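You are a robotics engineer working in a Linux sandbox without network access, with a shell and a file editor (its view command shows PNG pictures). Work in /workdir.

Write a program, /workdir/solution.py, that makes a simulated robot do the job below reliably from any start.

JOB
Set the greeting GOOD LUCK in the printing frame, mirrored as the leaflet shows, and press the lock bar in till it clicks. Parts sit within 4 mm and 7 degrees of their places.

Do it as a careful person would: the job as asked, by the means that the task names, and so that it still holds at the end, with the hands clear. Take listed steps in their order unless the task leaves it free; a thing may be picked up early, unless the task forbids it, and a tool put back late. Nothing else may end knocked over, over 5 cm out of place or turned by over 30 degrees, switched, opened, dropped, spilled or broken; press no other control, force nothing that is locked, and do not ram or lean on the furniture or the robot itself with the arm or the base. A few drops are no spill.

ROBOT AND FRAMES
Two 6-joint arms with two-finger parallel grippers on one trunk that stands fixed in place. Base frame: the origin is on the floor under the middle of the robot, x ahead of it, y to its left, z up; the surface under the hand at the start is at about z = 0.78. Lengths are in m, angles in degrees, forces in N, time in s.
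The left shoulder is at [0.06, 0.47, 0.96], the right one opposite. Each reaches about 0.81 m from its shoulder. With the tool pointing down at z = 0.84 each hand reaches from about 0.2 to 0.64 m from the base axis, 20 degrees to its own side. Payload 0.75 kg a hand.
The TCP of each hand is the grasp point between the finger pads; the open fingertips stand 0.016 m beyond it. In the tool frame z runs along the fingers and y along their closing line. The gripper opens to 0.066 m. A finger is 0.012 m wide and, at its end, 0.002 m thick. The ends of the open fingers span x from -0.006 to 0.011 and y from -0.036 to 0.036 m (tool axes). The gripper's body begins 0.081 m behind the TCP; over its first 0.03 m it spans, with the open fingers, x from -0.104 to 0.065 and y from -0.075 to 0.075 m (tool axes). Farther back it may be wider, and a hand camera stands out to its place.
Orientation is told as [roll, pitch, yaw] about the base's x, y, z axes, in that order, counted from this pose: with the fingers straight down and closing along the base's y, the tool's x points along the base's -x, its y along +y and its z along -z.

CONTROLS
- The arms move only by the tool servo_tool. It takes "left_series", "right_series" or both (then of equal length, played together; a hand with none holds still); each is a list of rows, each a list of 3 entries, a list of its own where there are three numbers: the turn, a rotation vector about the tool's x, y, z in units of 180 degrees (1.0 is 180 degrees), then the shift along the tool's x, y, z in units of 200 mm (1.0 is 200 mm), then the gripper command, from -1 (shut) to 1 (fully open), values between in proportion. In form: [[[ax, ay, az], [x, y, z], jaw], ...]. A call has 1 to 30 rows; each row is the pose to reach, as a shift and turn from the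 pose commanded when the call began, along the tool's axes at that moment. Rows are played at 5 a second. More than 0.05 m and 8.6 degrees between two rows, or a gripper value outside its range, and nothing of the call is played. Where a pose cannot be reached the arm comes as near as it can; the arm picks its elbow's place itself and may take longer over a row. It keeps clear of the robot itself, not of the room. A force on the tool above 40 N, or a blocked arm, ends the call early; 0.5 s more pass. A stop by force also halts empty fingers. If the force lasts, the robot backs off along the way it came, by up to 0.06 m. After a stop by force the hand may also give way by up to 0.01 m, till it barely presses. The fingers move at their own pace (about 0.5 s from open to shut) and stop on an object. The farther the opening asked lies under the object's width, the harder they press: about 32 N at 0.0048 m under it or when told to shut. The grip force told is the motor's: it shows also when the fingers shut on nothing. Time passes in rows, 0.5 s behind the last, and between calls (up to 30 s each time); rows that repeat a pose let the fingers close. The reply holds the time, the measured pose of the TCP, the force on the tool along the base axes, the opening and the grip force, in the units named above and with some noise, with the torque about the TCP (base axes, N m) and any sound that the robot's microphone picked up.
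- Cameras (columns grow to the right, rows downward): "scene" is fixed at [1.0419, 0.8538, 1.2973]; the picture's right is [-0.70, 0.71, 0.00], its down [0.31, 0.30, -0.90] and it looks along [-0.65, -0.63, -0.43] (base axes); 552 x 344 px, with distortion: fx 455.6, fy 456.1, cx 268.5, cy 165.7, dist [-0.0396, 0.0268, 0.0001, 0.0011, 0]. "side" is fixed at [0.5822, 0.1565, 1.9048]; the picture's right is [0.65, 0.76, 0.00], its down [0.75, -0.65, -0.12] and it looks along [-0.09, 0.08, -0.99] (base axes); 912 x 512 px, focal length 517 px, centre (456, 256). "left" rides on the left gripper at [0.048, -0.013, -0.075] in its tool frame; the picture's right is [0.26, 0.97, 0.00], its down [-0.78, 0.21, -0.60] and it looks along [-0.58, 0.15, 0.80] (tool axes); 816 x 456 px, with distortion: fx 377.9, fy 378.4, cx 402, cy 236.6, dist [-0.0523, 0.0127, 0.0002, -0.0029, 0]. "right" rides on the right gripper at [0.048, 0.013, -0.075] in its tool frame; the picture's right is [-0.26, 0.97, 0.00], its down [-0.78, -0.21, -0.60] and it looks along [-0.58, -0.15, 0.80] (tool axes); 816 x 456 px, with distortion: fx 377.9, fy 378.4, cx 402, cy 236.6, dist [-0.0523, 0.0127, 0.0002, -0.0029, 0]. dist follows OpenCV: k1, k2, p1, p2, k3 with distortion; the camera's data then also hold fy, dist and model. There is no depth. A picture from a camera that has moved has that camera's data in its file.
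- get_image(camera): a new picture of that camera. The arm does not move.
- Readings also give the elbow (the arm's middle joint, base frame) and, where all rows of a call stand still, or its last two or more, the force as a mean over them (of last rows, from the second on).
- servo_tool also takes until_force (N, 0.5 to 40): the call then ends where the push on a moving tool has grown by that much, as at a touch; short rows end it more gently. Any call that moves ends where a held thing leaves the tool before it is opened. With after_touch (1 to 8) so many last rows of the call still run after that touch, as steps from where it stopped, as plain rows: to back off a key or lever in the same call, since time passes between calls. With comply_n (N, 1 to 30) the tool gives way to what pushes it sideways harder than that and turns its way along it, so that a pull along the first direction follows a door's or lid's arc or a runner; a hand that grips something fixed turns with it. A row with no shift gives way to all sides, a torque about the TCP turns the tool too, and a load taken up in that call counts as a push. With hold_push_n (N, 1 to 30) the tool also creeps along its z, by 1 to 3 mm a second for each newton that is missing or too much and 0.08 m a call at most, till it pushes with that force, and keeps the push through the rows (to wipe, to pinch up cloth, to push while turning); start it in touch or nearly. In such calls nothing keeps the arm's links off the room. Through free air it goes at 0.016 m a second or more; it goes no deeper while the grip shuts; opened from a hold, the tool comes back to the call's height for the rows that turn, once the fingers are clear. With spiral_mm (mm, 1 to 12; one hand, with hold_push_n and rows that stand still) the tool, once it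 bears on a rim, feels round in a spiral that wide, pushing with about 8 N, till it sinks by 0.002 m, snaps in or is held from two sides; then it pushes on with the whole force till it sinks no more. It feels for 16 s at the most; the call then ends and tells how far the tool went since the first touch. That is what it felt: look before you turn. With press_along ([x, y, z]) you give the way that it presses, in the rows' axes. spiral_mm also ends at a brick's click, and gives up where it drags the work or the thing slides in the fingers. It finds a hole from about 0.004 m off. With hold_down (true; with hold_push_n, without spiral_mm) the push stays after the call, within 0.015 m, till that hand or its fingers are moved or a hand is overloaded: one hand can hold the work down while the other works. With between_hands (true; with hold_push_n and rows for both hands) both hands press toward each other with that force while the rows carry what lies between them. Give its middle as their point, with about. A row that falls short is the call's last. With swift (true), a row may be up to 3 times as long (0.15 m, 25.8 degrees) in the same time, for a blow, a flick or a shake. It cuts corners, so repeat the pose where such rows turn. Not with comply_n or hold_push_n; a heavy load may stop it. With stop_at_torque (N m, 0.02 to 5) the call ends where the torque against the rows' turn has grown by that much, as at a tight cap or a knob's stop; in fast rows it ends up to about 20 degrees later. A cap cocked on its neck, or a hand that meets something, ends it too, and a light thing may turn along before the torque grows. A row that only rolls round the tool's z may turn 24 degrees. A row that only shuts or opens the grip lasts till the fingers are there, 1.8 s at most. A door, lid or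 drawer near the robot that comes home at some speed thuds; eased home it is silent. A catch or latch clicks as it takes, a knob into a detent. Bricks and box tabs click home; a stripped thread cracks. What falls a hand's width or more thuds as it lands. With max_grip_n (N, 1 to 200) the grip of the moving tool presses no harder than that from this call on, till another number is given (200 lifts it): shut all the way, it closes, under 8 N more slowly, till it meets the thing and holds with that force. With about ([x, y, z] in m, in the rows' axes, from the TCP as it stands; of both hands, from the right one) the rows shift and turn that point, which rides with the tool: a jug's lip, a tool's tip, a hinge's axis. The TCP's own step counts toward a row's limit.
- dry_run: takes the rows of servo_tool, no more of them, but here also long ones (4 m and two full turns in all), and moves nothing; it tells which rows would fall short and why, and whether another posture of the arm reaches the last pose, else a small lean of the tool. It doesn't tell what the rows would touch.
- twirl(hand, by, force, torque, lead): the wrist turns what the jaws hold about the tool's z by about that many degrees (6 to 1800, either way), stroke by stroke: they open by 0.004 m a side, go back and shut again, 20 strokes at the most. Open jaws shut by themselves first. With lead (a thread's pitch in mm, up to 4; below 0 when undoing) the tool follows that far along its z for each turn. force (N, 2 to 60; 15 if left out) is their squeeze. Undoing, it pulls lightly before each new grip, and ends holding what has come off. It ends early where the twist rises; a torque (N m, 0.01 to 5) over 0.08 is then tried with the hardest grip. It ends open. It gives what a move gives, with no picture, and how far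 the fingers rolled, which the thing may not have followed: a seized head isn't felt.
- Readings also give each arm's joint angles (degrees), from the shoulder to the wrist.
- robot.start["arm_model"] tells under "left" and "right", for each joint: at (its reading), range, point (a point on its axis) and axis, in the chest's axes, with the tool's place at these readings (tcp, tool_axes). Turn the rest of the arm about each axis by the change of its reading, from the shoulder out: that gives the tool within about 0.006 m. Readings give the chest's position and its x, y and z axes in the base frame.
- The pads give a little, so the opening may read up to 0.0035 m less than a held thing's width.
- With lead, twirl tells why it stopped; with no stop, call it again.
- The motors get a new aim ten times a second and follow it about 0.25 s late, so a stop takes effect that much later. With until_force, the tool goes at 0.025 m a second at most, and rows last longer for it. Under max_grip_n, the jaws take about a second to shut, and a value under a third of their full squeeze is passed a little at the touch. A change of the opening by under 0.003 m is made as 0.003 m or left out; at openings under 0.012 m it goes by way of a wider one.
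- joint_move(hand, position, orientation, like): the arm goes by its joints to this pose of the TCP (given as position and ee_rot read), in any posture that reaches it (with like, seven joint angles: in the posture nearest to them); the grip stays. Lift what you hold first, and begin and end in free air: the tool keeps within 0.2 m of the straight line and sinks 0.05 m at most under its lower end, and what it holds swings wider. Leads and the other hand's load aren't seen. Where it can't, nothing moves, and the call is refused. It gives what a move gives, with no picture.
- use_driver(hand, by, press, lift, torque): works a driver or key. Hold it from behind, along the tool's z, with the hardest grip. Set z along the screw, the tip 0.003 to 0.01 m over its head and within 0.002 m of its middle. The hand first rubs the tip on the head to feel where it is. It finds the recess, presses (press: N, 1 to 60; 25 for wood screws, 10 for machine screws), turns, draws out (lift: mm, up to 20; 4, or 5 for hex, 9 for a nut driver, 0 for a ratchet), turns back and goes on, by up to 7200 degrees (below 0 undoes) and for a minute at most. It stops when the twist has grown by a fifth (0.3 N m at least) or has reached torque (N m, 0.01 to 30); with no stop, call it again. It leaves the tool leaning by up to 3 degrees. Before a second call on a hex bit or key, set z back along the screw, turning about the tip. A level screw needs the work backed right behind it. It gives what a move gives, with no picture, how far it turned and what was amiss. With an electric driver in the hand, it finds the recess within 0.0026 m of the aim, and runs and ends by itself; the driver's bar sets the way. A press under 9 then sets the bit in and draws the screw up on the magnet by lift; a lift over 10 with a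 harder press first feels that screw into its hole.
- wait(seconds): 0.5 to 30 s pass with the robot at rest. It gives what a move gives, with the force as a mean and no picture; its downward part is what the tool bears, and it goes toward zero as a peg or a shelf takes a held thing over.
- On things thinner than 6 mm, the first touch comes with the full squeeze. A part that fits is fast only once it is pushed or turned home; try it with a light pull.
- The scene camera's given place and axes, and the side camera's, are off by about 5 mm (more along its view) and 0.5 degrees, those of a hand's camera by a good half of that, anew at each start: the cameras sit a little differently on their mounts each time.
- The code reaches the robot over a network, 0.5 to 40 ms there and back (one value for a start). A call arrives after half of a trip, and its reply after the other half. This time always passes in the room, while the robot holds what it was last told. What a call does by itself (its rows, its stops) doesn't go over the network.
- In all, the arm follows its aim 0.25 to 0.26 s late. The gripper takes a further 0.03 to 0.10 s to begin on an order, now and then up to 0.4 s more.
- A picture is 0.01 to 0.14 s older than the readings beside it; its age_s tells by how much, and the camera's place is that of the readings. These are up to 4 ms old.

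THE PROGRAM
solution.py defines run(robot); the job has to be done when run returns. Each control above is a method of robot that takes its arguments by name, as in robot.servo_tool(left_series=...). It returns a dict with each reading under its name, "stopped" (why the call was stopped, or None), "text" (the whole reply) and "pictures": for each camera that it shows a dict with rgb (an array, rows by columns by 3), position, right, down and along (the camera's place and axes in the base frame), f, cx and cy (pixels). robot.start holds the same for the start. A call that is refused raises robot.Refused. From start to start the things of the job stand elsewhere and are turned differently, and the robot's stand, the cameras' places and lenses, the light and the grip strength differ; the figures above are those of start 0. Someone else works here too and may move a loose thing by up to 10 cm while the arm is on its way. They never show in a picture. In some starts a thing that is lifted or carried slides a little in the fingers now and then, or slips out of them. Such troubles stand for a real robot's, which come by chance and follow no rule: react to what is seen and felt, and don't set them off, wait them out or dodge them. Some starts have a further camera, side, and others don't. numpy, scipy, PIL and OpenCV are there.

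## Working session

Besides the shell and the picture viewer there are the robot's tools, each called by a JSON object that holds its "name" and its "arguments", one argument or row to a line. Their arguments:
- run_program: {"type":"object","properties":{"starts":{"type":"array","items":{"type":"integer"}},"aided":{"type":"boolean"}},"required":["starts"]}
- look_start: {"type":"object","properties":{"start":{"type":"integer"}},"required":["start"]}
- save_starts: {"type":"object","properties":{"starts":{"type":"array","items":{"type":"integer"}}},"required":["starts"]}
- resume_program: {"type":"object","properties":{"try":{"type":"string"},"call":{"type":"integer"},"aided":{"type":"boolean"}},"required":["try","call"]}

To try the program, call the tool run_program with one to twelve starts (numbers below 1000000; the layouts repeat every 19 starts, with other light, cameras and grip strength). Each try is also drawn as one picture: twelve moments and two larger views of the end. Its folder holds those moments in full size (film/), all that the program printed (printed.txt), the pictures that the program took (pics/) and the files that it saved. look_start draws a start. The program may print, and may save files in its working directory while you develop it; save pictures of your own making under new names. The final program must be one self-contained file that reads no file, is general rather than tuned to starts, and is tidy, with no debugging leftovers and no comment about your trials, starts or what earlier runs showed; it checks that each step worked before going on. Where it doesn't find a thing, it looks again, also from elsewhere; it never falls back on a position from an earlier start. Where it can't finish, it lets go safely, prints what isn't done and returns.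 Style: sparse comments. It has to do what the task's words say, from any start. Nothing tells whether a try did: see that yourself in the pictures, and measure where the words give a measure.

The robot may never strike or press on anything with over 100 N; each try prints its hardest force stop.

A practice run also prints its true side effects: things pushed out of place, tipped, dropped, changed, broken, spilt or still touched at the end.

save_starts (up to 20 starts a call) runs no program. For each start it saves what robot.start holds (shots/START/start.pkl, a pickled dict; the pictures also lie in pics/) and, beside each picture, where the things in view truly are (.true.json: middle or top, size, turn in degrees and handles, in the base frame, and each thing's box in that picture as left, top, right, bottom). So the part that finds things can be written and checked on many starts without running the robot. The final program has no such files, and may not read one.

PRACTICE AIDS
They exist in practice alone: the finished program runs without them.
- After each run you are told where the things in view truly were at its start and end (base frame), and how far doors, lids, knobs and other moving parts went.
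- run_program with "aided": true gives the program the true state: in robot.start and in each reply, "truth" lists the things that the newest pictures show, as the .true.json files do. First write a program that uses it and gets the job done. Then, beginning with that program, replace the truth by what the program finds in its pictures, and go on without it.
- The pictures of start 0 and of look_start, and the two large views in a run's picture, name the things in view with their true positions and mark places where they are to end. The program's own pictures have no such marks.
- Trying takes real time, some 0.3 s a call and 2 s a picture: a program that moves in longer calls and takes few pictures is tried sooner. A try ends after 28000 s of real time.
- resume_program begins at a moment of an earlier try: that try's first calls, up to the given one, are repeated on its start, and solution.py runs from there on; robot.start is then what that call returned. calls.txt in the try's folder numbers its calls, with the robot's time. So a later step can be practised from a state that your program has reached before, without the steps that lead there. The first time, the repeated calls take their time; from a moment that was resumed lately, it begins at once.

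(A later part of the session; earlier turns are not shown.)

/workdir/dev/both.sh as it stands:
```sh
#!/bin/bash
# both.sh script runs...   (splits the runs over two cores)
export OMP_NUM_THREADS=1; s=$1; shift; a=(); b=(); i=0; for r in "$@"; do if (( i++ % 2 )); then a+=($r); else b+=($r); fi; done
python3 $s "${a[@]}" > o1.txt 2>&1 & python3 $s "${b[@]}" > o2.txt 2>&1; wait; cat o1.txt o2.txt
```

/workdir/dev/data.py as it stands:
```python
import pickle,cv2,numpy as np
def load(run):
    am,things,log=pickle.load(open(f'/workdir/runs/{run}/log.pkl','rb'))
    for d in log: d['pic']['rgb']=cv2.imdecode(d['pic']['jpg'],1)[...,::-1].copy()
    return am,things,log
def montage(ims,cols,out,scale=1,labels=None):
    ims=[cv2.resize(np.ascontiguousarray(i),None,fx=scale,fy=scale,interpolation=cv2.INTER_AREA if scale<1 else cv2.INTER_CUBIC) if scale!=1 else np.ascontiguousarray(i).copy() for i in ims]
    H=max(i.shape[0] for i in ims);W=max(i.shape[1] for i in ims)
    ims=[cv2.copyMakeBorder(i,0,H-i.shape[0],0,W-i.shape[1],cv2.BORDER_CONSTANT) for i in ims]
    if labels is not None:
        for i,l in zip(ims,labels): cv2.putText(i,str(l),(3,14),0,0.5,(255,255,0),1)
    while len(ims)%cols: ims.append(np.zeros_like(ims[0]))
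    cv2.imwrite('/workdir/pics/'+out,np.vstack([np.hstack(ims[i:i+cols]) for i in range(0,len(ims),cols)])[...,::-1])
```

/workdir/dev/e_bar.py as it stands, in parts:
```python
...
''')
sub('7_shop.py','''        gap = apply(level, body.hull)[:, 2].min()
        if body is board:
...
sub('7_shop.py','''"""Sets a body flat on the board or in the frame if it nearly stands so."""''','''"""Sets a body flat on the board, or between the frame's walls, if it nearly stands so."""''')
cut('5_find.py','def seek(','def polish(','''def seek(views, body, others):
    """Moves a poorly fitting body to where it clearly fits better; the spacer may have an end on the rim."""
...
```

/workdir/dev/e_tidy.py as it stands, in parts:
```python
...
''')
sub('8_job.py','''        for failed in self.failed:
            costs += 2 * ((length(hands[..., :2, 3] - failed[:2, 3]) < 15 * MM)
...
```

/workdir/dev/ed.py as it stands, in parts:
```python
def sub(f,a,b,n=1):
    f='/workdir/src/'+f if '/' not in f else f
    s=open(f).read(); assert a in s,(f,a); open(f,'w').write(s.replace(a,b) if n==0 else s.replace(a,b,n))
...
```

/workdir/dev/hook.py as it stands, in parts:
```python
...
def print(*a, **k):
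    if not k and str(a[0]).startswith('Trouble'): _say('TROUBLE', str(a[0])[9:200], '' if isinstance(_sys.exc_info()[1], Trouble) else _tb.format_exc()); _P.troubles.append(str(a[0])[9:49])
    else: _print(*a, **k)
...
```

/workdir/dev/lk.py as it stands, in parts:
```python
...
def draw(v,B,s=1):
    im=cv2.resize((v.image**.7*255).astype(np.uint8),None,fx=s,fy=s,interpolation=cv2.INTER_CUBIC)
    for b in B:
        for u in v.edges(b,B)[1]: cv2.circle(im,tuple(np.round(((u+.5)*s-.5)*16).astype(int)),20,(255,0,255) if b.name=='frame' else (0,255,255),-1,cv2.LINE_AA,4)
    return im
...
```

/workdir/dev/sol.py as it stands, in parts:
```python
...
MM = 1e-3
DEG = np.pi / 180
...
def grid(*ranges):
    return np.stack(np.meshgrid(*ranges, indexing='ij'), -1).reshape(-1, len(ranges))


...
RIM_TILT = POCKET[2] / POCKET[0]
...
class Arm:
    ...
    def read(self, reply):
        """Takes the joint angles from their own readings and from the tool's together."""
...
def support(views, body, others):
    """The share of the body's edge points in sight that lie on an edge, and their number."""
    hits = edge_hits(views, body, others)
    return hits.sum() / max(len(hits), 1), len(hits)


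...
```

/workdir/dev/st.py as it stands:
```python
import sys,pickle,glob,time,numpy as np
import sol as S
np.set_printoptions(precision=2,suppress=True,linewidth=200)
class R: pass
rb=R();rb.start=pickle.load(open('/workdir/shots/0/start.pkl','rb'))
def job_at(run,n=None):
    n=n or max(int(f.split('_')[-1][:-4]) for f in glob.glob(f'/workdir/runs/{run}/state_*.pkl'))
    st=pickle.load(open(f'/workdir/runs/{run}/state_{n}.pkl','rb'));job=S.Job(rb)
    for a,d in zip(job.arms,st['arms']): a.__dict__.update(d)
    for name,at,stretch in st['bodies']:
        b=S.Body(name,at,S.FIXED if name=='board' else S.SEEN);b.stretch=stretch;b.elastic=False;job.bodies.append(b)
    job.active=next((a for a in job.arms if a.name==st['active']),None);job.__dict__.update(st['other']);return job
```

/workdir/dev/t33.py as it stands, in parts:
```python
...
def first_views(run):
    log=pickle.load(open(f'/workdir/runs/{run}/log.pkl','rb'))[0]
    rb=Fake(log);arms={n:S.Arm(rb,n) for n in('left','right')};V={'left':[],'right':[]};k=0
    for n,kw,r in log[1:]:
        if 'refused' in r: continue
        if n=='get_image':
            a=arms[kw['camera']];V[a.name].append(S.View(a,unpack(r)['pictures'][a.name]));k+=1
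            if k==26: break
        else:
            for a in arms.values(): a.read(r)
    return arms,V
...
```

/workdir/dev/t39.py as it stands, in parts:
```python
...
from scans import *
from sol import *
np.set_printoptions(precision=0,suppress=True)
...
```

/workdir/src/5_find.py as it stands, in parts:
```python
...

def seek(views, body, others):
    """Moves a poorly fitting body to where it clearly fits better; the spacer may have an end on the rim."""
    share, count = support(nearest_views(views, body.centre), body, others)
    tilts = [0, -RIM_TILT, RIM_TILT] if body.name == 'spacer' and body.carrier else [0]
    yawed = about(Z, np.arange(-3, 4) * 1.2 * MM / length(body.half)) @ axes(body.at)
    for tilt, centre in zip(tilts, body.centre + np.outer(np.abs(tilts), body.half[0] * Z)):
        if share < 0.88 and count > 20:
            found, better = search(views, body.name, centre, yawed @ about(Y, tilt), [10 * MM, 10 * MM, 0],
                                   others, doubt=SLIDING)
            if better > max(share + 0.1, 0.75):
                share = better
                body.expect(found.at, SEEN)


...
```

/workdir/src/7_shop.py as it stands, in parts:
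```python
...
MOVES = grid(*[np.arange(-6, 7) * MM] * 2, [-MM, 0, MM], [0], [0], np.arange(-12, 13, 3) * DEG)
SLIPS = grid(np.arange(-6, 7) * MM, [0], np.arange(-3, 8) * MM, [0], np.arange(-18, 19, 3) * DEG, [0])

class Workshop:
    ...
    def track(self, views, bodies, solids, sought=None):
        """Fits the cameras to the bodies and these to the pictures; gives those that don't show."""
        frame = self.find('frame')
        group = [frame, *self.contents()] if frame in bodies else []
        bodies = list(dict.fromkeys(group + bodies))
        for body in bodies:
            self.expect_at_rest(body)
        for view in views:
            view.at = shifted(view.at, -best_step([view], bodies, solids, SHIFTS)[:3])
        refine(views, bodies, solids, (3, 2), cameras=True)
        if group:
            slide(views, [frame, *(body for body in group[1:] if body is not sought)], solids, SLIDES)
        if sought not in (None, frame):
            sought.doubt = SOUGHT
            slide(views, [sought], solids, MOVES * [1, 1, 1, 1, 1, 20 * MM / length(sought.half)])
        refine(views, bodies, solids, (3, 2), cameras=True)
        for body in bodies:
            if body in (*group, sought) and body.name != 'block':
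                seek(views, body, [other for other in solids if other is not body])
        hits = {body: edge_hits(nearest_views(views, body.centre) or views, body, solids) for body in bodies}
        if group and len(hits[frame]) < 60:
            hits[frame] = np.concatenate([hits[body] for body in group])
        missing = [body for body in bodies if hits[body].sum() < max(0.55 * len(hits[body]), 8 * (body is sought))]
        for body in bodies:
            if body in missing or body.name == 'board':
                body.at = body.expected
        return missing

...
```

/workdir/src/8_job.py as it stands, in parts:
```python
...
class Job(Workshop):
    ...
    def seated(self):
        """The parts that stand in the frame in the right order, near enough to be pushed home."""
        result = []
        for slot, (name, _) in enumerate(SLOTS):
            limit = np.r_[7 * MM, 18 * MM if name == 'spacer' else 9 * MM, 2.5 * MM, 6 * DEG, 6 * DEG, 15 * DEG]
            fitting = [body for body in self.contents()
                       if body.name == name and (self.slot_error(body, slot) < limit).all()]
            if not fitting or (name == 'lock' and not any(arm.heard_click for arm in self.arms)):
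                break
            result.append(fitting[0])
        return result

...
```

```bash
cd /workdir/dev; python3 - <<'E'
from ed import *
sub('7_shop.py','SLIPS = grid(np.arange(-6, 7) * MM,','SLIPS = grid(np.arange(-9, 10) * MM,')
sub('8_job.py','''            limit = np.r_[7 * MM, 18 * MM if name == 'spacer' else 9 * MM, 2.5 * MM, 6 * DEG, 6 * DEG, 15 * DEG]
''','''            limit = np.r_[np.array([12, 18, 2.5] if name == 'spacer' else [7, 9, 2.5]) * MM, 6 * DEG, 6 * DEG, 15 * DEG]
''')
E
cd ..; ./build.sh; cd dev; OMP_NUM_THREADS=1 python3 t39.py 021_start100:343-353 | sed 's/  */ /g; s/\. / /g; s/-0/0/g'; ./both.sh t39.py $(cd ../runs; ls -d 018* 019* 02[01]*/log.pkl | sed 's#/log.pkl##' | grep -v -E "t106|t100") | sed 's/  */ /g; s/\. / /g; s/-0/0/g'
```

```text
2244 solution.py
start100
 3
 min s0.77
 343h [-6 0 1 1 0 0.] s1.00/39 
 349h [-7 0 1 0 7 1.] s1.00/39 
 353 [0 -1 5 2 7 1.] s0.77/43 
start42 26 min s0.89
start44 42 min s0.88 125 [0 0 0 0 0 0.] s0.75/20 unseen 269 [-1 1 6 0 7 1.] s0.96/54 
start47 1 min s1.00
start50 38 min s0.98
start53 29 min s0.96
start60 45 min s0.93
start73 35 min s0.96 111 [0 0 0 0 0 0.] s0.00/0 the O is not where it was 128 [0 0 0 0 0 0.] s0.00/0 the O is not where it was
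start108 32 min s0.91
start101 35 min s0.93
start103 23 min s0.97
start109 28 min s0.98 256 [-5 0 5 0 -7 0.] s0.90/41 
start111 36 min s0.97
start41 13 min s1.00
start43 21 min s0.90
start45 38 min s0.98 174 [0 0 0 0 0 0.] s0.76/46 unseen 188 [0 0 0 0 0 0.] s0.00/0 unseen
start49 32 min s0.92
start51 30 min s0.93
start55 30 min s0.95
start62 48 min s0.91 315 [-2 1 6 0 5 -1.] s0.98/44 
start107 38 min s0.91
start66 22 min s0.80
start102 25 min s0.89
start105 30 min s0.83
start110 33 min s0.95 235 [0 0 0 0 0 0.] s0.07/29 the frame is not where it was
start75 36 min s0.92
```

```bash
cd /workdir/dev; python3 - <<'E'
from ed import *
sub('5_find.py','''def seek(views, body, others):
    """Moves a poorly fitting body to where it clearly fits better; the spacer may have an end on the rim."""
''','''def seek(views, body, others, tilts):
    """Moves a poorly fitting body to where it clearly fits better nearby, with an end raised by one of the tilts."""
''')
sub('5_find.py','''    tilts = [0, -RIM_TILT, RIM_TILT] if body.name == 'spacer' and body.carrier else [0]
''','')
sub('7_shop.py','''                seek(views, body, [other for other in solids if other is not body])
''','''                tilts = (0, -RIM_TILT, RIM_TILT) if body is sought and body.name == 'spacer' and body.carrier else (0,)
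                seek(views, body, [other for other in solids if other is not body], tilts)
''')
E
cd ..; ./build.sh; cd dev; OMP_NUM_THREADS=1 python3 t39.py 021_start100:333-365 | sed 's/  */ /g; s/\. / /g; s/-0/0/g'; ./both.sh t39.py $(cd ../runs; ls -d 018* 019* 02[01]*/log.pkl | sed 's#/log.pkl##' | grep -v -E "t106|t100") | sed 's/  */ /g; s/\. / /g; s/-0/0/g' | grep "\["
```

```text
2244 solution.py
start100
 7
 min s0.77
 333 [-7 0 0 0 0 0.] s1.00/43 
 336 [-8 0 0 0 0 0.] s1.00/45 
 343h [-6 0 1 1 0 0.] s1.00/39 
 349h [-7 0 1 0 7 1.] s1.00/39 
 353 [0 -1 5 2 7 1.] s0.77/43 
 355 [-5 0 6 0 6 0.] s0.95/55 
 365 [-5 0 6 0 6 0.] s0.95/57 
start44 42 min s0.88 125 [0 0 0 0 0 0.] s0.75/20 unseen
start73 35 min s0.96 111 [0 0 0 0 0 0.] s0.00/0 the O is not where it was 128 [0 0 0 0 0 0.] s0.00/0 the O is not where it was
start45 38 min s0.98 174 [0 0 0 0 0 0.] s0.76/46 unseen 188 [0 0 0 0 0 0.] s0.00/0 unseen
start62 48 min s0.91 315 [-2 1 6 0 5 -1.] s0.98/44 
start110 33 min s0.95 235 [0 0 0 0 0 0.] s0.07/29 the frame is not where it was
```

```bash
cd /workdir/dev; ./both.sh t26.py $(cd ../runs; ls -d 018* 019*) | cut -c1-250
```

```text
start42 261:L(4,-1) 279:L(5,-0) 318:L(4,0)
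start44 121:G(-0,-7) 125:G(-1,-7) 131:F(-3,0>-3,0) 131:G(-0,-7) 269:G(-1,7) 280:G(-1,7) 319:G(-1,8)
start47
start50
start53
start60
start73 111:T 128:T
looks,frame bad,newly,content bad,troubles,cpu [312.    1.    0.    9.    2.  168.3]
start41
start43
start45
start49
start51
start55
start62
looks,frame bad,newly,content bad,troubles,cpu [357.    0.    0.    0.    0.  175.4]
```

```bash
cd /workdir/dev; export OMP_NUM_THREADS=1; ./tr.sh 019_start62 302 318 200; python3 lk.py 019_start62 315 313; mkdir -p old; cat src_019/[0-9]*.py > old/sol.py; cp t26.py t39.py scans.py st.py lk.py rec.py data.py t9.py old/; (cd old; python3 t26.py 018_start42 018_start44; python3 t39.py 018_start45 018_start44| sed 's/  */ /g; s/\. / /g; s/-0/0/g') 2>&1 | tail -5
```

```text
 302 682 line 19 [0.6 -0.1 0.2 -0.2 0.1 0.1] F [1 1 3]
 303 683 grip 0.0 -> 14.7 F 33
 304 685 line 32 [0.9 0.7 -1.1 -0 0.1 0 ] F [0 0 -4]
 306 690 L | frame [0.2 -0 0 0 0 -0.2] s0.98/84 | held [-0.3 -0 -0.6 0.4 0.1 0.2] s0.98/48 | slot [-0.6 -10.7 35.8 -0.4 -0 -0 ]
 307 691 line 9 uv [-0.8 0.6 0.6 -0.1 -0.1 -0.2] F [1 1 2]
 308 692 line 1 uv [-0 0.6 -0.2 0.1 -0.2 0.4] F [5 12 -1]
 309 694 line 16 uv [-0 0.3 0.8 -0 -0.1 0.1] F [0 2 3]
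 310 697 line 11 uv [-0.3 0.7 -0.4 0.1 -0 -0 ] F [1 2 2]
 311 697 L | held [-0.1 -0.1 0.4 -0.4 -0.4 -0.1] s0.98/48 | slot [0.7 -10.4 0.4 0.6 -0.5 -0 ]
 312 699 grip 19.2 -> 18.9 F 0
 313 701 line 32 uv [-0.2 -0.5 -0.4 -0 0 0.3] F [0 -0 -4]
 314 702 grip 66.0 -> 65.9 F 0
 315 702 L | fr [0.5 1.6 -0.5] | spacer [0.4 -1.5 -0 -0 -0 0.1] s1.00/32 | slot [0.5 -13.2 -0 0 0 0.6]
 317 704 L | spacer [-0.2 0.3 -0.1 -0.2 0 0.1] s0.90/94 | slot [0.5 -13.3 -0.1 -0.2 -0 0.7]
 318 707 line 15 uv [-0 0.7 -0.3 -0.1 0.2 -0 ] F [4 12 -2]
start42 261:L(4,-1) 279:L(5,-0) 318:L(4,0)
start44 121:G(-0,-7) 125:G(-0,-7) 269:G(-1,7) 280:G(-1,7) 319:G(-1,8)
looks,frame bad,newly,content bad,troubles,cpu [95.   0.   0.   8.   0.  69.8]
start45 38 min s0.97 174 [0 0 0 0 0 0.] s0.72/31 unseen 188 [0 0 0 0 0 0.] s0.00/0 unseen
start44 42 min s0.88 125 [0 0 0 0 0 0.] s0.75/20 unseenTraceback (most recent call last):
  File "/workdir/dev/lk.py", line 27, in <module>
    l=looks[n];ims.append(draw(view(log,base,l),bodies(l['after']+([l['load']] if l['load'] else []))))
      ~~~~~^^^
KeyError: 313
```

View /workdir/pics/m.png

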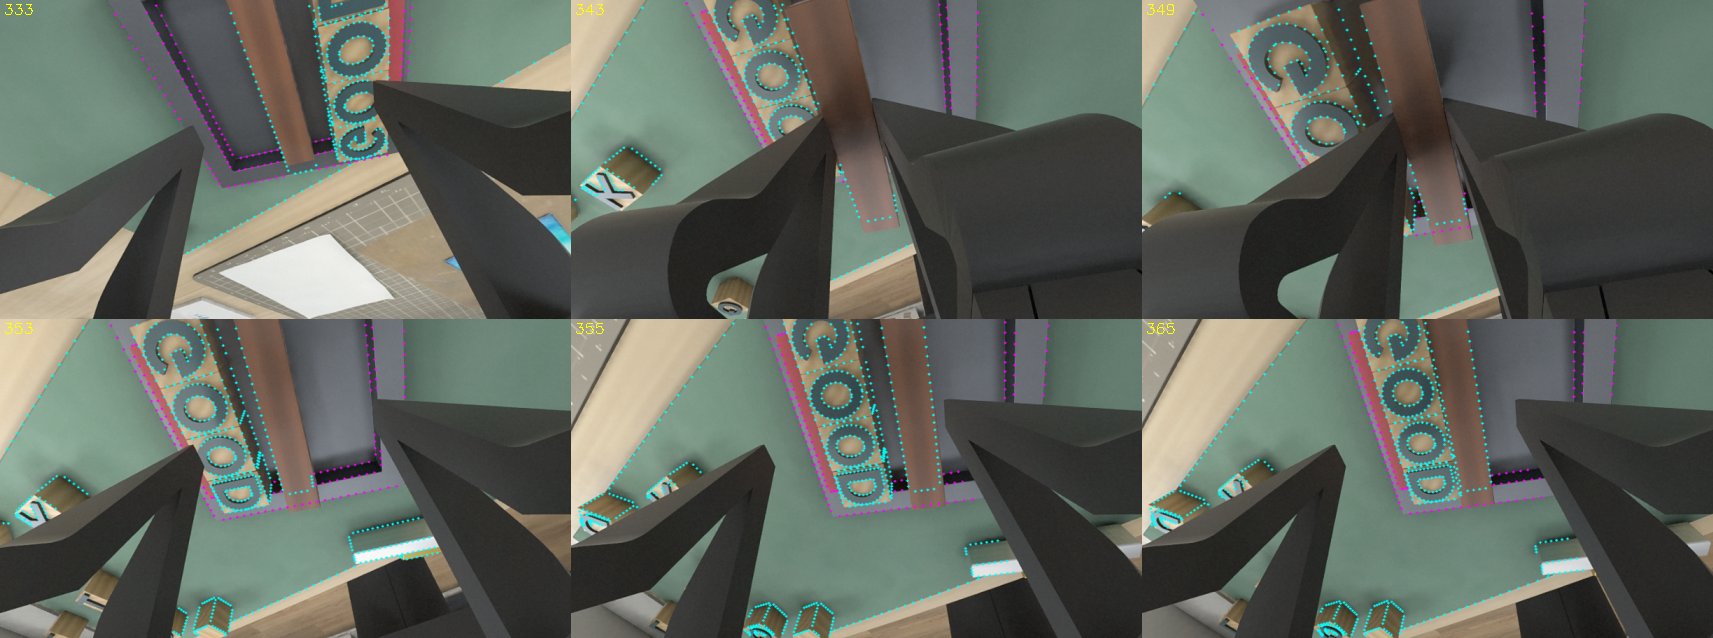

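```bash
cd /workdir/dev; export OMP_NUM_THREADS=1; cat > t40.py <<'E'
import sys,sol as S,numpy as np,cv2,lk
from data import montage
se,sk=S.search,S.seek;ims=[]
def search(v,n,c,t,*a,**k):
    r=se(v,n,c,t,*a,**k);print('  search',n,'%.2f'%r[1],S.support(v,r[0],a[1]));ims.append(lk.draw(v[0],[r[0]]));return r
def seek(v,b,o,t):
    if b.name=='spacer': print('seek',S.support(v,b,o));ims.append(lk.draw(v[0],[b]))
    return sk(v,b,o,t)
S.search,S.seek=search,seek
exec(open('t39.py').read().replace('from sol import *','from sol import *;search=seek=None'))
montage(ims[:4],2,'m.png',1,list('1234'))
E
python3 t40.py 019_start62:315-315
```

```text
  search G 0.87 (np.float64(0.8705466710604154), 52)
seek (np.float64(0.8571428571428571), 42)
  search spacer 0.86 (np.float64(0.8571428571428571), 42)
  search spacer 0.54 (np.float64(0.5372824419376462), 43)
  search spacer 0.98 (np.float64(0.9772727272727273), 44)
start62
   1
   min s0.98
   315 [-2.  1.  6. -0.  5. -1.] s0.98/44 
```

View /workdir/pics/m.png

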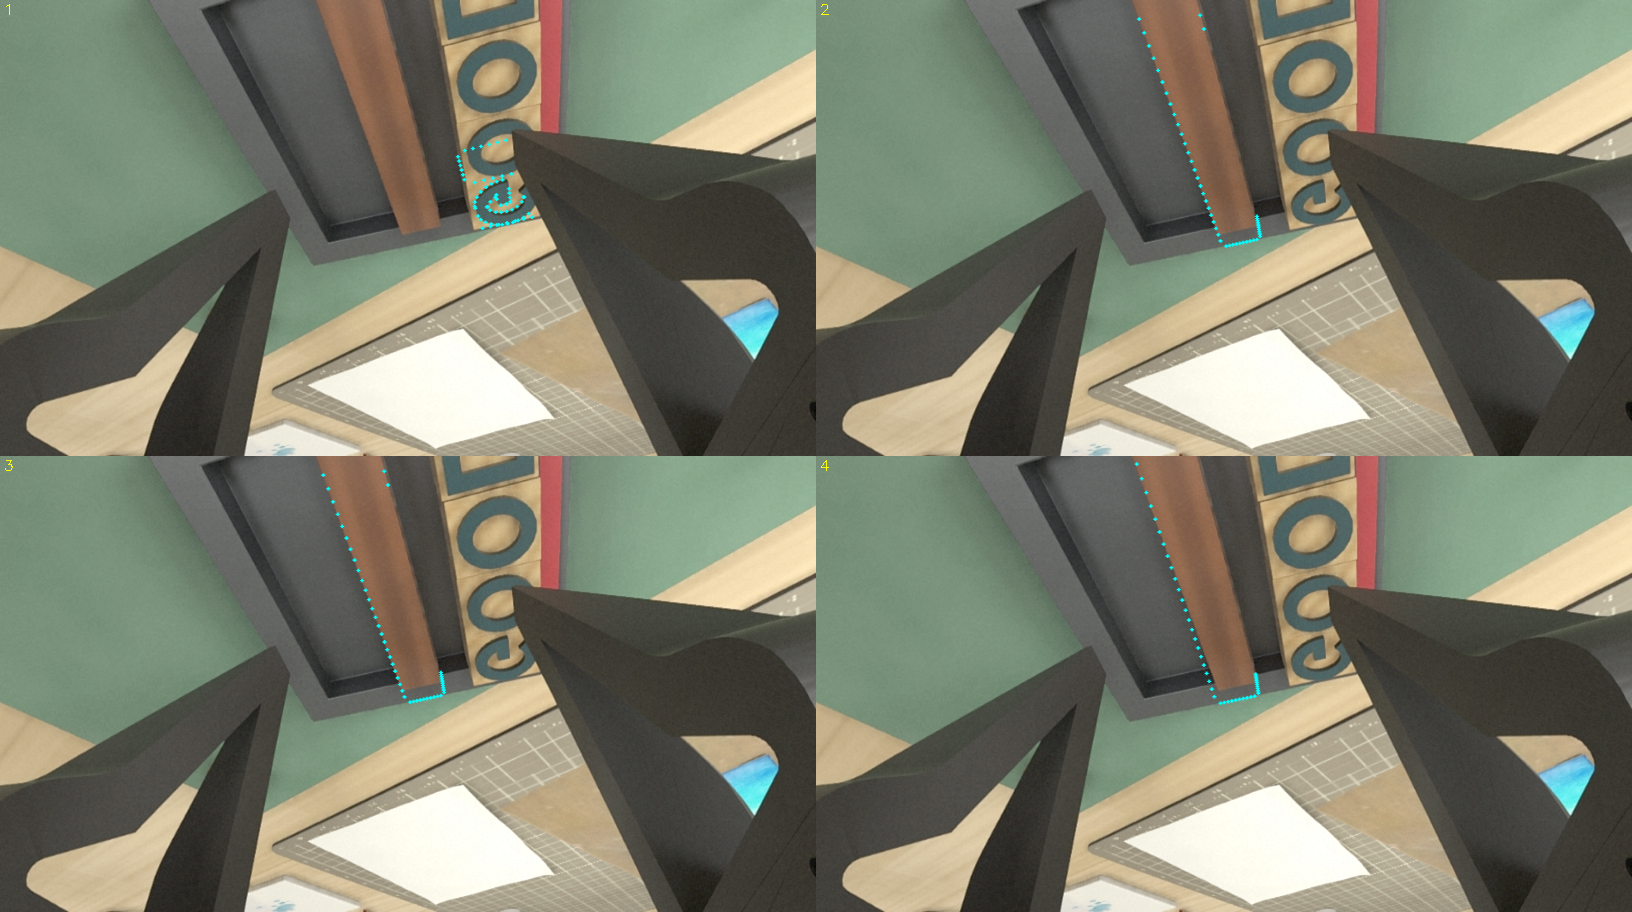

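```bash
cd /workdir; ls; ls src dev | head -100; wc -l src/*.py; cat build.sh
```

```text
__pycache__
build.sh
dev
dump.py
dump2.py
pics
runs
shots
solution.py
src
start0
dev:
006_start4_left_err.pkl
006_start4_lin.pkl
006_start4_poses.pkl
006_start4_right_err.pkl
006_start4_sqrt.pkl
006_start4_srgb.pkl
006_start9_left_err.pkl
006_start9_lin.pkl
006_start9_poses.pkl
006_start9_right_err.pkl
006_start9_sqrt.pkl
006_start9_srgb.pkl
7_job_old.txt
an1.py
an2.py
an3.py
an4.py
an5.py
an6.py
an7.py
an8.py
an9.py
arm0.py
both.sh
cache_008_start1.pkl
cache_008_start5.pkl
cache_009_start0.pkl
cache_009_start10.pkl
cache_009_start11.pkl
cache_009_start12.pkl
cache_009_start2.pkl
cache_009_start3.pkl
cache_009_start4.pkl
cache_009_start6.pkl
cache_009_start8.pkl
cache_009_start9.pkl
data.py
e1.py
e2.py
e3.py
e4.py
e5.py
e6.py
e7.py
e8.py
e_bar.py
e_fast.py
e_fing.py
e_tidy.py
ed.py
exp1.py
exp2.py
exp3.py
exp4.py
fake.py
fit1.py
fit2.py
fr1.py
fr2.py
fr3.py
fr4.py
fr5.py
fr6.py
fr7.py
fr8.py
gl1.py
glyphs.pkl
hand1.py
hand2.py
hand3.py
hook.py
kin.py
leaf.py
lf1.py
lf2.py
lk.py
o1.txt
o2.txt
o3.txt
o4.txt
o9.txt
old
rec.py
scans.py
show.py
sol.py
src_019
st.py
surv.py
t1.py
t10.py
t11.py
t12.py
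t13.py
t14.py
t15.py
t16.py
t17.py
t18.py
   131 src/1_geom.py
   200 src/2_shapes.py
   285 src/3_arm.py
   329 src/4_vision.py
   357 src/5_find.py
   127 src/6_plan.py
   247 src/7_shop.py
   445 src/8_job.py
  2121 total
#!/bin/bash
# usage: build.sh [final | extra files]
cd /workdir
cat src/[0-9]*.py > dev/sol.py
if [ "$1" = final ]; then cp dev/sol.py solution.py; else cat dev/sol.py "$@" dev/hook.py > solution.py; fi
python3 -m py_compile solution.py && wc -l solution.py
```

```bash
cd /workdir; cat src/4_vision.py
```

```text
# ---------------------------------------------------------------- measuring in pictures

def sample(image, pixels, method=cv2.INTER_LINEAR):
    pixels = pixels.astype(np.float32)
    return cv2.remap(image, pixels[..., 0], pixels[..., 1], method, borderMode=cv2.BORDER_REPLICATE)


class View:
    """A picture of a hand camera, and where that camera was."""

    def __init__(self, arm, picture):
        self.arm, self.q, self.opening = arm, arm.q, arm.opening
        self.image = picture['rgb'].astype(np.float32) / 255
        self.focus = np.array([picture['f'], picture.get('fy', picture['f'])])
        self.centre = np.array([picture['cx'], picture['cy']])
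        self.distortion = np.array(picture.get('dist', np.zeros(5)), float)
        self.at, self.expected = arm.hand() @ arm.camera_in_hand, arm.camera(arm.q)
        self.doubt = np.repeat([MM, 0.2 * DEG], 3)
        tone = cv2.blur(np.sqrt(self.image + 0.01), (3, 1))
        self.grain = max(np.median(length(tone[2::8] - tone[:-2:8])), 0.005)
        self.edge_maps = None
        self.mask_hand()

    def mask_hand(self):
        hidden = np.zeros(self.image.shape[:2], np.uint8)
        wedge = [[x, y, z] for z, back, front, *ys in FINGER for x in (back, front) for y in ys]
        knuckle = [[x * MM, y * MM, z * MM] for x, z in arc(17, -68, 11, 11, -70, 110) for y in (6, 29)]
        parts = [(points + Y * self.opening / 2) * [1, side, 1] for points in (wedge, knuckle) for side in (-1, 1)]
        for points in parts:
            local = apply(inverse(self.arm.camera_in_hand), points)
            local = ((local + local[:, None]) / 2).reshape(-1, 3)
            cv2.fillConvexPoly(hidden, cv2.convexHull(self.pixels(local).astype(np.int32)), 1)
        self.free = 1 - cv2.dilate(hidden, np.ones((7, 7)))
        self.free[:4] = self.free[-4:] = self.free[:, :4] = self.free[:, -4:] = 0

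    def pixels(self, local):
        flat = local[..., :2] / np.maximum(local[..., 2:], MM)
        x, y = flat[..., 0], flat[..., 1]
        k1, k2, p1, p2, k3 = self.distortion
        r = np.minimum(x * x + y * y, 2)
        bend = 1 + r * (k1 + r * (k2 + r * k3))
        tight = r < 2
        return np.stack([x * bend + tight * (2 * p1 * x * y + p2 * (r + 2 * x * x)),
                         y * bend + tight * (2 * p2 * x * y + p1 * (r + 2 * y * y))], -1) * self.focus + self.centre

    def local(self, points):
        return (points - origin(self.at)) @ axes(self.at)

    def project(self, points):
        return self.pixels(self.local(points))

    def shows(self, pixels):
        height, width = self.free.shape
        return self.free[np.clip(pixels[..., 1], 0, height - 1).astype(int),
                         np.clip(pixels[..., 0], 0, width - 1).astype(int)] > 0

    def rays(self, pixels):
        flat = cv2.undistortPoints(((pixels - self.centre) / self.focus)[:, None], AXES, self.distortion)[:, 0]
        return np.c_[flat, np.ones(len(flat))]

    def hidden(self, points, bodies, own=None):
        result = np.zeros(len(points), bool)
        eye, middle = origin(self.at), points.mean(0)
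        aside, reach = cross(AXES, unit(middle - eye)), length(points - middle).max() + 10 * MM
        for body in bodies:
            if length((body.centre - eye) @ aside) > length(body.half) + reach:
                continue
            grow = 0.4 * MM if body is not own and body.name not in ('board', 'frame') else -0.3 * MM
            for at, half in body.boxes():
                start, way = (points - origin(at)) @ axes(at), (eye - points) @ axes(at) + 1e-12
                low, high = (-half - grow - start) / way, (half + grow - start) / way
                leaves = np.maximum(low, high).min(1)
                result |= (leaves > np.minimum(low, high).max(1)) & (leaves > 0.005)
        return result

    def edges(self, body, others):
        """The body's edge points in sight: their numbers, pixels and normals in the picture."""
        shape, turned = body.shape, axes(body.at).T
        own = shape.points * body.stretch
        points = apply(body.at, own)
        slant = dot(shape.normals, unit((origin(self.at) - body.centre) @ turned.T - own)[:, None])
        facing, pixels = slant > 0, self.project(points)
        seen = np.flatnonzero(np.where(shape.ridges, facing.any(1), (slant > [0.4, 0]).all(1)) & self.shows(pixels))
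        if len(seen):
            seen = seen[~self.hidden(points[seen], {body, *others}, body)]
        points, pixels = points[seen], pixels[seen]
        along = self.project(points + 0.1 * MM * shape.directions[seen] @ turned) - pixels
        normals = unit(along)[:, ::-1] * [-1, 1]
        spans = shape.spans[seen] @ turned
        widths = np.abs(dot(self.project(points[:, None] + spans) - pixels[:, None], normals[:, None]))
        clear = ((~facing[seen] | (widths > 3.5) | ~spans.any(-1)).all(1)
                 & (length(along) * self.local(points)[:, 2] > 0.025 * MM * self.focus[0]))
        return seen[clear], pixels[clear], normals[clear]

    def profiles(self, pixels, normals, reach):
        """Offsets across the edges, with the contrast there as seen and in linear light."""
        steps = np.arange(-reach - 2, reach + 2.1, 0.5)
        line = pixels[:, None] + steps[:, None] * normals[:, None]
        along = (normals[:, ::-1] * [1, -1])[:, None]
        colours = sum(sample(self.image, line + k * along, cv2.INTER_CUBIC) for k in (-1.2, 0, 1.2)).clip(0) / 3
        tone, light = np.sqrt(colours + 0.01), colours ** 2.2
        return ((steps[3:] + steps[:-3]) / 2, length(tone[:, 3:] - tone[:, :-3]) / self.grain,
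                length(light[:, 3:] - light[:, :-3]))

    def find_edges(self, pixels, normals, reach):
        """The offset of the likeliest edge near each point, and how clear it is (0 to 1)."""
        offsets, contrast, light = self.profiles(pixels, normals, reach)
        inner = contrast[:, 2:-2]
        peaks = (inner >= contrast[:, 1:-3]) & (inner > contrast[:, 3:-1])
        score = peaks * np.minimum(inner, 10 + 0.1 * inner) * np.exp(-(offsets[2:-2] / reach) ** 2)
        rows, best = np.arange(len(pixels)), score.argmax(1) + 2
        clear = np.clip((contrast[rows, best] - 1.8) / 4, 0, 1) * (score.max(1) > 0)
        best += np.argmax([light[rows, best + k] for k in (-1, 0, 1)], 0) - 1
        a, b, c = (light[rows, best + k] for k in (-1, 0, 1))
        return offsets[best] + np.clip(0.25 * (a - c) / np.minimum(a - 2 * b + c, -1e-9), -0.5, 0.5), clear

    def slopes(self, points, normals):
        """How far a pixel moves along its normal when its point moves."""
        local = self.local(points)
        return (np.c_[normals, -dot(normals, local[:, :2]) / local[:, 2]]
                * self.focus[0] / local[:, 2:] @ axes(self.at).T)


def levers(slopes, points, centre):
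    return np.c_[slopes, cross(points - centre, slopes)]


class Fit:
    """One least-squares step for the poses of views and bodies, and for the arms' calibration."""

    def __init__(self, views, bodies=(), arms=()):
        self.views, self.bodies, self.arms = views, bodies, arms
        things = [*views, *bodies, *arms]
        sizes = [6] * len(views) + [9] * len(bodies) + [len(Arm.SPREAD)] * len(arms)
        self.columns = dict(zip(things, np.split(np.arange(sum(sizes)), np.cumsum(sizes))))
        self.matrix, self.pull = np.zeros((sum(sizes),) * 2), np.zeros(sum(sizes))

    def add(self, errors, weights, *terms):
        terms = [(self.columns[thing][:slope.shape[1]], slope) for thing, slope in terms if thing in self.columns]
        if terms:
            columns, slopes = (np.hstack(part) for part in zip(*terms))
            self.matrix[np.ix_(columns, columns)] += slopes.T @ (slopes * weights[:, None])
            self.pull[columns] += slopes.T @ (weights * errors)

    def solve(self):
        for view in self.views:
            if view.arm in self.arms:
                model = view.arm.camera(view.q)
                tweaks = view.arm.calibration + 1e-5 * np.eye(len(Arm.SPREAD))
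                slopes = step_between(model, view.arm.camera(view.q, tweaks)).T / 1e-5
                self.add(step_between(view.at, model), np.repeat([0.25 * MM, 0.05 * DEG], 3) ** -2,
                         (view, np.eye(6)), (view.arm, -slopes))
            else:
                self.add(step_between(view.at, view.expected), view.doubt ** -2, (view, np.eye(6)))
        for body in self.bodies:
            doubt = np.r_[body.doubt, [0.06 if body.elastic else 1e-5] * 3]
            slopes, lever = block_diag(body.doubt_axes.T, body.doubt_axes.T, AXES), np.eye(6)
            if body.carrier:
                lever[:3] = levers(AXES, body.centre, body.carrier.centre)
            errors = np.r_[step_between(body.at, body.expected), (1 - body.stretch) * body.elastic]
            self.add(slopes @ errors, doubt ** -2, (body, slopes), (body.carrier, -slopes[:, :6] @ lever))
        for arm in self.arms:
            self.add(-arm.calibration, Arm.SPREAD ** -2, (arm, np.eye(len(Arm.SPREAD))))
        step = np.linalg.solve(self.matrix, self.pull)
        for thing in [*self.views, *self.bodies]:
            thing.at = nudged(thing.at, step[self.columns[thing]])
        for body in self.bodies:
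            body.stretch = body.stretch + step[self.columns[body][6:]]
        for arm in self.arms:
            arm.calibration = arm.calibration + step[self.columns[arm]]


def match_features(views):
    """Pairs of views with the rays along which both see the same spots."""
    sift, found = cv2.SIFT_create(700, contrastThreshold=0.02), []
    for view in views:
        grey = np.sqrt(view.image.mean(2))
        points, codes = sift.detectAndCompute((grey * 255).astype(np.uint8), cv2.erode(view.free, np.ones((13, 13))))
        if len(points) > 10:
            found.append((view, view.rays(np.array([point.pt for point in points]) - 0.25),
                          np.sqrt(codes / codes.sum(1, keepdims=True))))
    pairs = []
    for (a, rays_a, codes_a), (b, rays_b, codes_b) in itertools.combinations(found, 2):
        distance = 2 - 2 * codes_a @ codes_b.T
        best, two = distance.argmin(1), np.partition(distance, 1, axis=1)
        good = (two[:, 0] < 0.65 * two[:, 1]) & (distance.argmin(0)[best] == np.arange(len(best)))
        if good.sum() >= 5:
            pairs.append((a, b, rays_a[good], rays_b[best[good]]))
    return pairs


def add_features(fit, pairs, slack):
    """Rays to one spot meet, and mostly near the table's top."""
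    for a, b, *rays in pairs:
        rays = [ray @ axes(view.at).T for view, ray in zip((a, b), rays)]
        leans = [ray / np.minimum(ray[:, 2:], -0.1) for ray in rays]
        hits = [origin(view.at) + lean * (TABLE_HEIGHT + 6 * MM - view.at[2, 3]) for view, lean in zip((a, b), leans)]
        parallax, apart = leans[0] - leans[1], hits[1] - hits[0]
        ways = [cross(Z, unit(parallax)), unit(parallax)]
        doubts = [slack, np.hypot(slack, 15 * MM * length(parallax))]
        errors = [dot(apart, way) for way in ways]
        trust = (1 + (errors[0] / doubts[0]) ** 2 + (errors[1] / doubts[1]) ** 2) ** -2
        for way, error, share in zip(ways, errors, (0.2, 0.2 * (slack > 3 * MM))):
            slopes = [levers(way - Z * dot(way, lean)[:, None], hit, origin(view.at))
                      for view, lean, hit in zip((a, b), leans, hits)]
            fit.add(error, share * trust / slack ** 2, (a, slopes[0]), (b, -slopes[1]))


def calibrate(views, pairs):
    arms = list(dict.fromkeys(view.arm for view in views))
    for slack in np.repeat([60, 30, 15, 8, 4, 2, 1, 0.5], 3) * MM:
        fit = Fit(views, arms=arms)
        add_features(fit, pairs, slack)
        fit.solve()


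def refine(views, bodies, others=(), reaches=(5, 3, 2), cameras=False, arms=(), pairs=()):
    """Moves the bodies, and the cameras if asked, till the bodies' edges lie on the pictures'."""
    everything = {*bodies, *others}
    for reach in reaches:
        matches = []
        for view, body in itertools.product(views, bodies):
            seen, pixels, normals = view.edges(body, everything)
            if len(seen):
                offsets, clear = view.find_edges(pixels, normals, reach)
                matches.append((view, body, seen, pixels + offsets[:, None] * normals, normals, clear))
        for slack in (reach / 2, reach / 3):
            fit = Fit(views if cameras else [], bodies, arms)
            add_features(fit, pairs, 0.5 * MM)
            for view, body, seen, found, normals, clear in matches:
                own = body.shape.points[seen]
                points = apply(body.at, own * body.stretch)
                errors, slopes = dot(found - view.project(points), normals), view.slopes(points, normals)
                fit.add(errors, clear / (1 + (errors / slack) ** 2) ** 2,
                        (view, -levers(slopes, points, origin(view.at))),
                        (body, np.c_[levers(slopes, points, body.centre), slopes @ axes(body.at) * own]))
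            fit.solve()


def edge_hits(views, body, others):
    """For each of the body's edge points in sight, whether it lies on an edge (0 to 1)."""
    hits = [[]]
    for view in views:
        seen, pixels, normals = view.edges(body, others)
        if len(seen):
            offsets, clear = view.find_edges(pixels, normals, 2)
            hits.append(np.minimum(3 * clear, 1) * (np.abs(offsets) < 1))
    return np.concatenate(hits)


def support(views, body, others):
    """The share of the body's edge points in sight that lie on an edge, and their number."""
    hits = edge_hits(views, body, others)
    return hits.sum() / max(len(hits), 1), len(hits)


def best_step(views, bodies, others, steps, along=AXES):
    """Which of the steps along these axes best brings the bodies onto edges; short ones are preferred."""
    score = -5 * np.sqrt(length(steps / (np.abs(steps).max(0) + 1e-9)))
    steps = (steps.reshape(-1, 2, 3) @ along.T).reshape(-1, 6)
    for view, body in itertools.product(views, bodies):
        seen, pixels, normals = view.edges(body, {*bodies, *others})
        if len(seen):
            points = apply(body.at, body.shape.points[seen] * body.stretch)
            moves = levers(view.slopes(points, normals), points, bodies[0].centre) @ steps.T
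            offsets, contrast, _ = view.profiles(pixels, normals, min(np.ceil(np.abs(moves).max()), 40))
            ridge = contrast >= cv2.dilate(contrast, np.ones((1, 5)))
            gain = cv2.dilate((ridge * np.clip((contrast - 1.8) / 6, 0, 1)).astype(np.float32), np.ones((1, 5)))
            gain = cv2.GaussianBlur(gain, (9, 1), 2)
            index = np.clip(np.round((moves - offsets[0]) * 2), 0, len(offsets) - 1).astype(int)
            score = score + np.take_along_axis(gain, index, 1).sum(0)
    return steps[score.argmax()]


def slide(views, bodies, others, steps):
    """Moves bodies together by the best of the steps, if they fit better after it."""
    def share():
        return np.mean([0, *np.concatenate([edge_hits(views, body, others) for body in bodies])])

    first, before, poses = bodies[0], share(), [body.at for body in bodies]
    step = best_step(views, bodies, others, steps, about(Z, heading(first.at)))
    if step.any():
        motion = nudged(first.at, step) @ inverse(first.at)
        for body in bodies:
            body.at = motion @ body.at
        refine(views, bodies, others, (4, 3, 2))
        if share() < before + 0.02:
            for body, at in zip(bodies, poses):
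                body.at = at


def fingertip_shape(opening):
    def corner(side, z, x, y):
        section = finger_section(z * MM)
        return np.array([section[x], side * (section[y] + opening / 2), z * MM])

    shape = Shape(Z)
    for side in (-1, 1):
        for start, end in (((0, 1, 3), (-22, 1, 3)), ((0, 0, 2), (-37, 0, 2)), ((0, 0, 2), (0, 1, 2))):
            shape.line(corner(side, *start), corner(side, *end), (-Z, -Z), spacing=1.5 * MM)
    shape.solids.append((Z, 0 * Z))
    return shape.done()


def find_fingers(arm, views):
    """Measures where the camera sits relative to the fingertips, from their outline."""
    view = copy.copy(views[0])
    view.image = np.median([other.image for other in views], 0)
    view.free = np.ones_like(view.free)
    view.expected, view.doubt = arm.camera_in_hand, np.repeat([6 * MM, 0.3 * DEG], 3)
    fingers = Body('fingers', np.eye(4), FIXED)
    fingers.shape = fingertip_shape(np.mean([other.opening for other in views]))
    best = (0, None)
    for guess in sorted(grid([-9, 0, 9], [-9, 0, 9], [-16, -8, 0, 8, 16]) * MM, key=length):
        view.at = shifted(view.expected, guess)
        for reach in (6, 2):
            steps = grid(*[np.linspace(-reach, reach, 13) * MM] * 3, [0], [0], [0])
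            view.at = shifted(view.at, -best_step([view], [fingers], [], steps)[:3])
        refine([view], [fingers], [], (6, 4, 3, 2, 2), cameras=True)
        best = max(best, (support([view], fingers, [])[0], view.at), key=lambda found: found[0])
        if best[0] > 0.93:
            break
    if best[0] < 0.8:
        raise Trouble(f'the {arm.name} fingertips are not to be made out')
    arm.camera_in_hand = best[1]
    for other in views:
        other.mask_hand()
```

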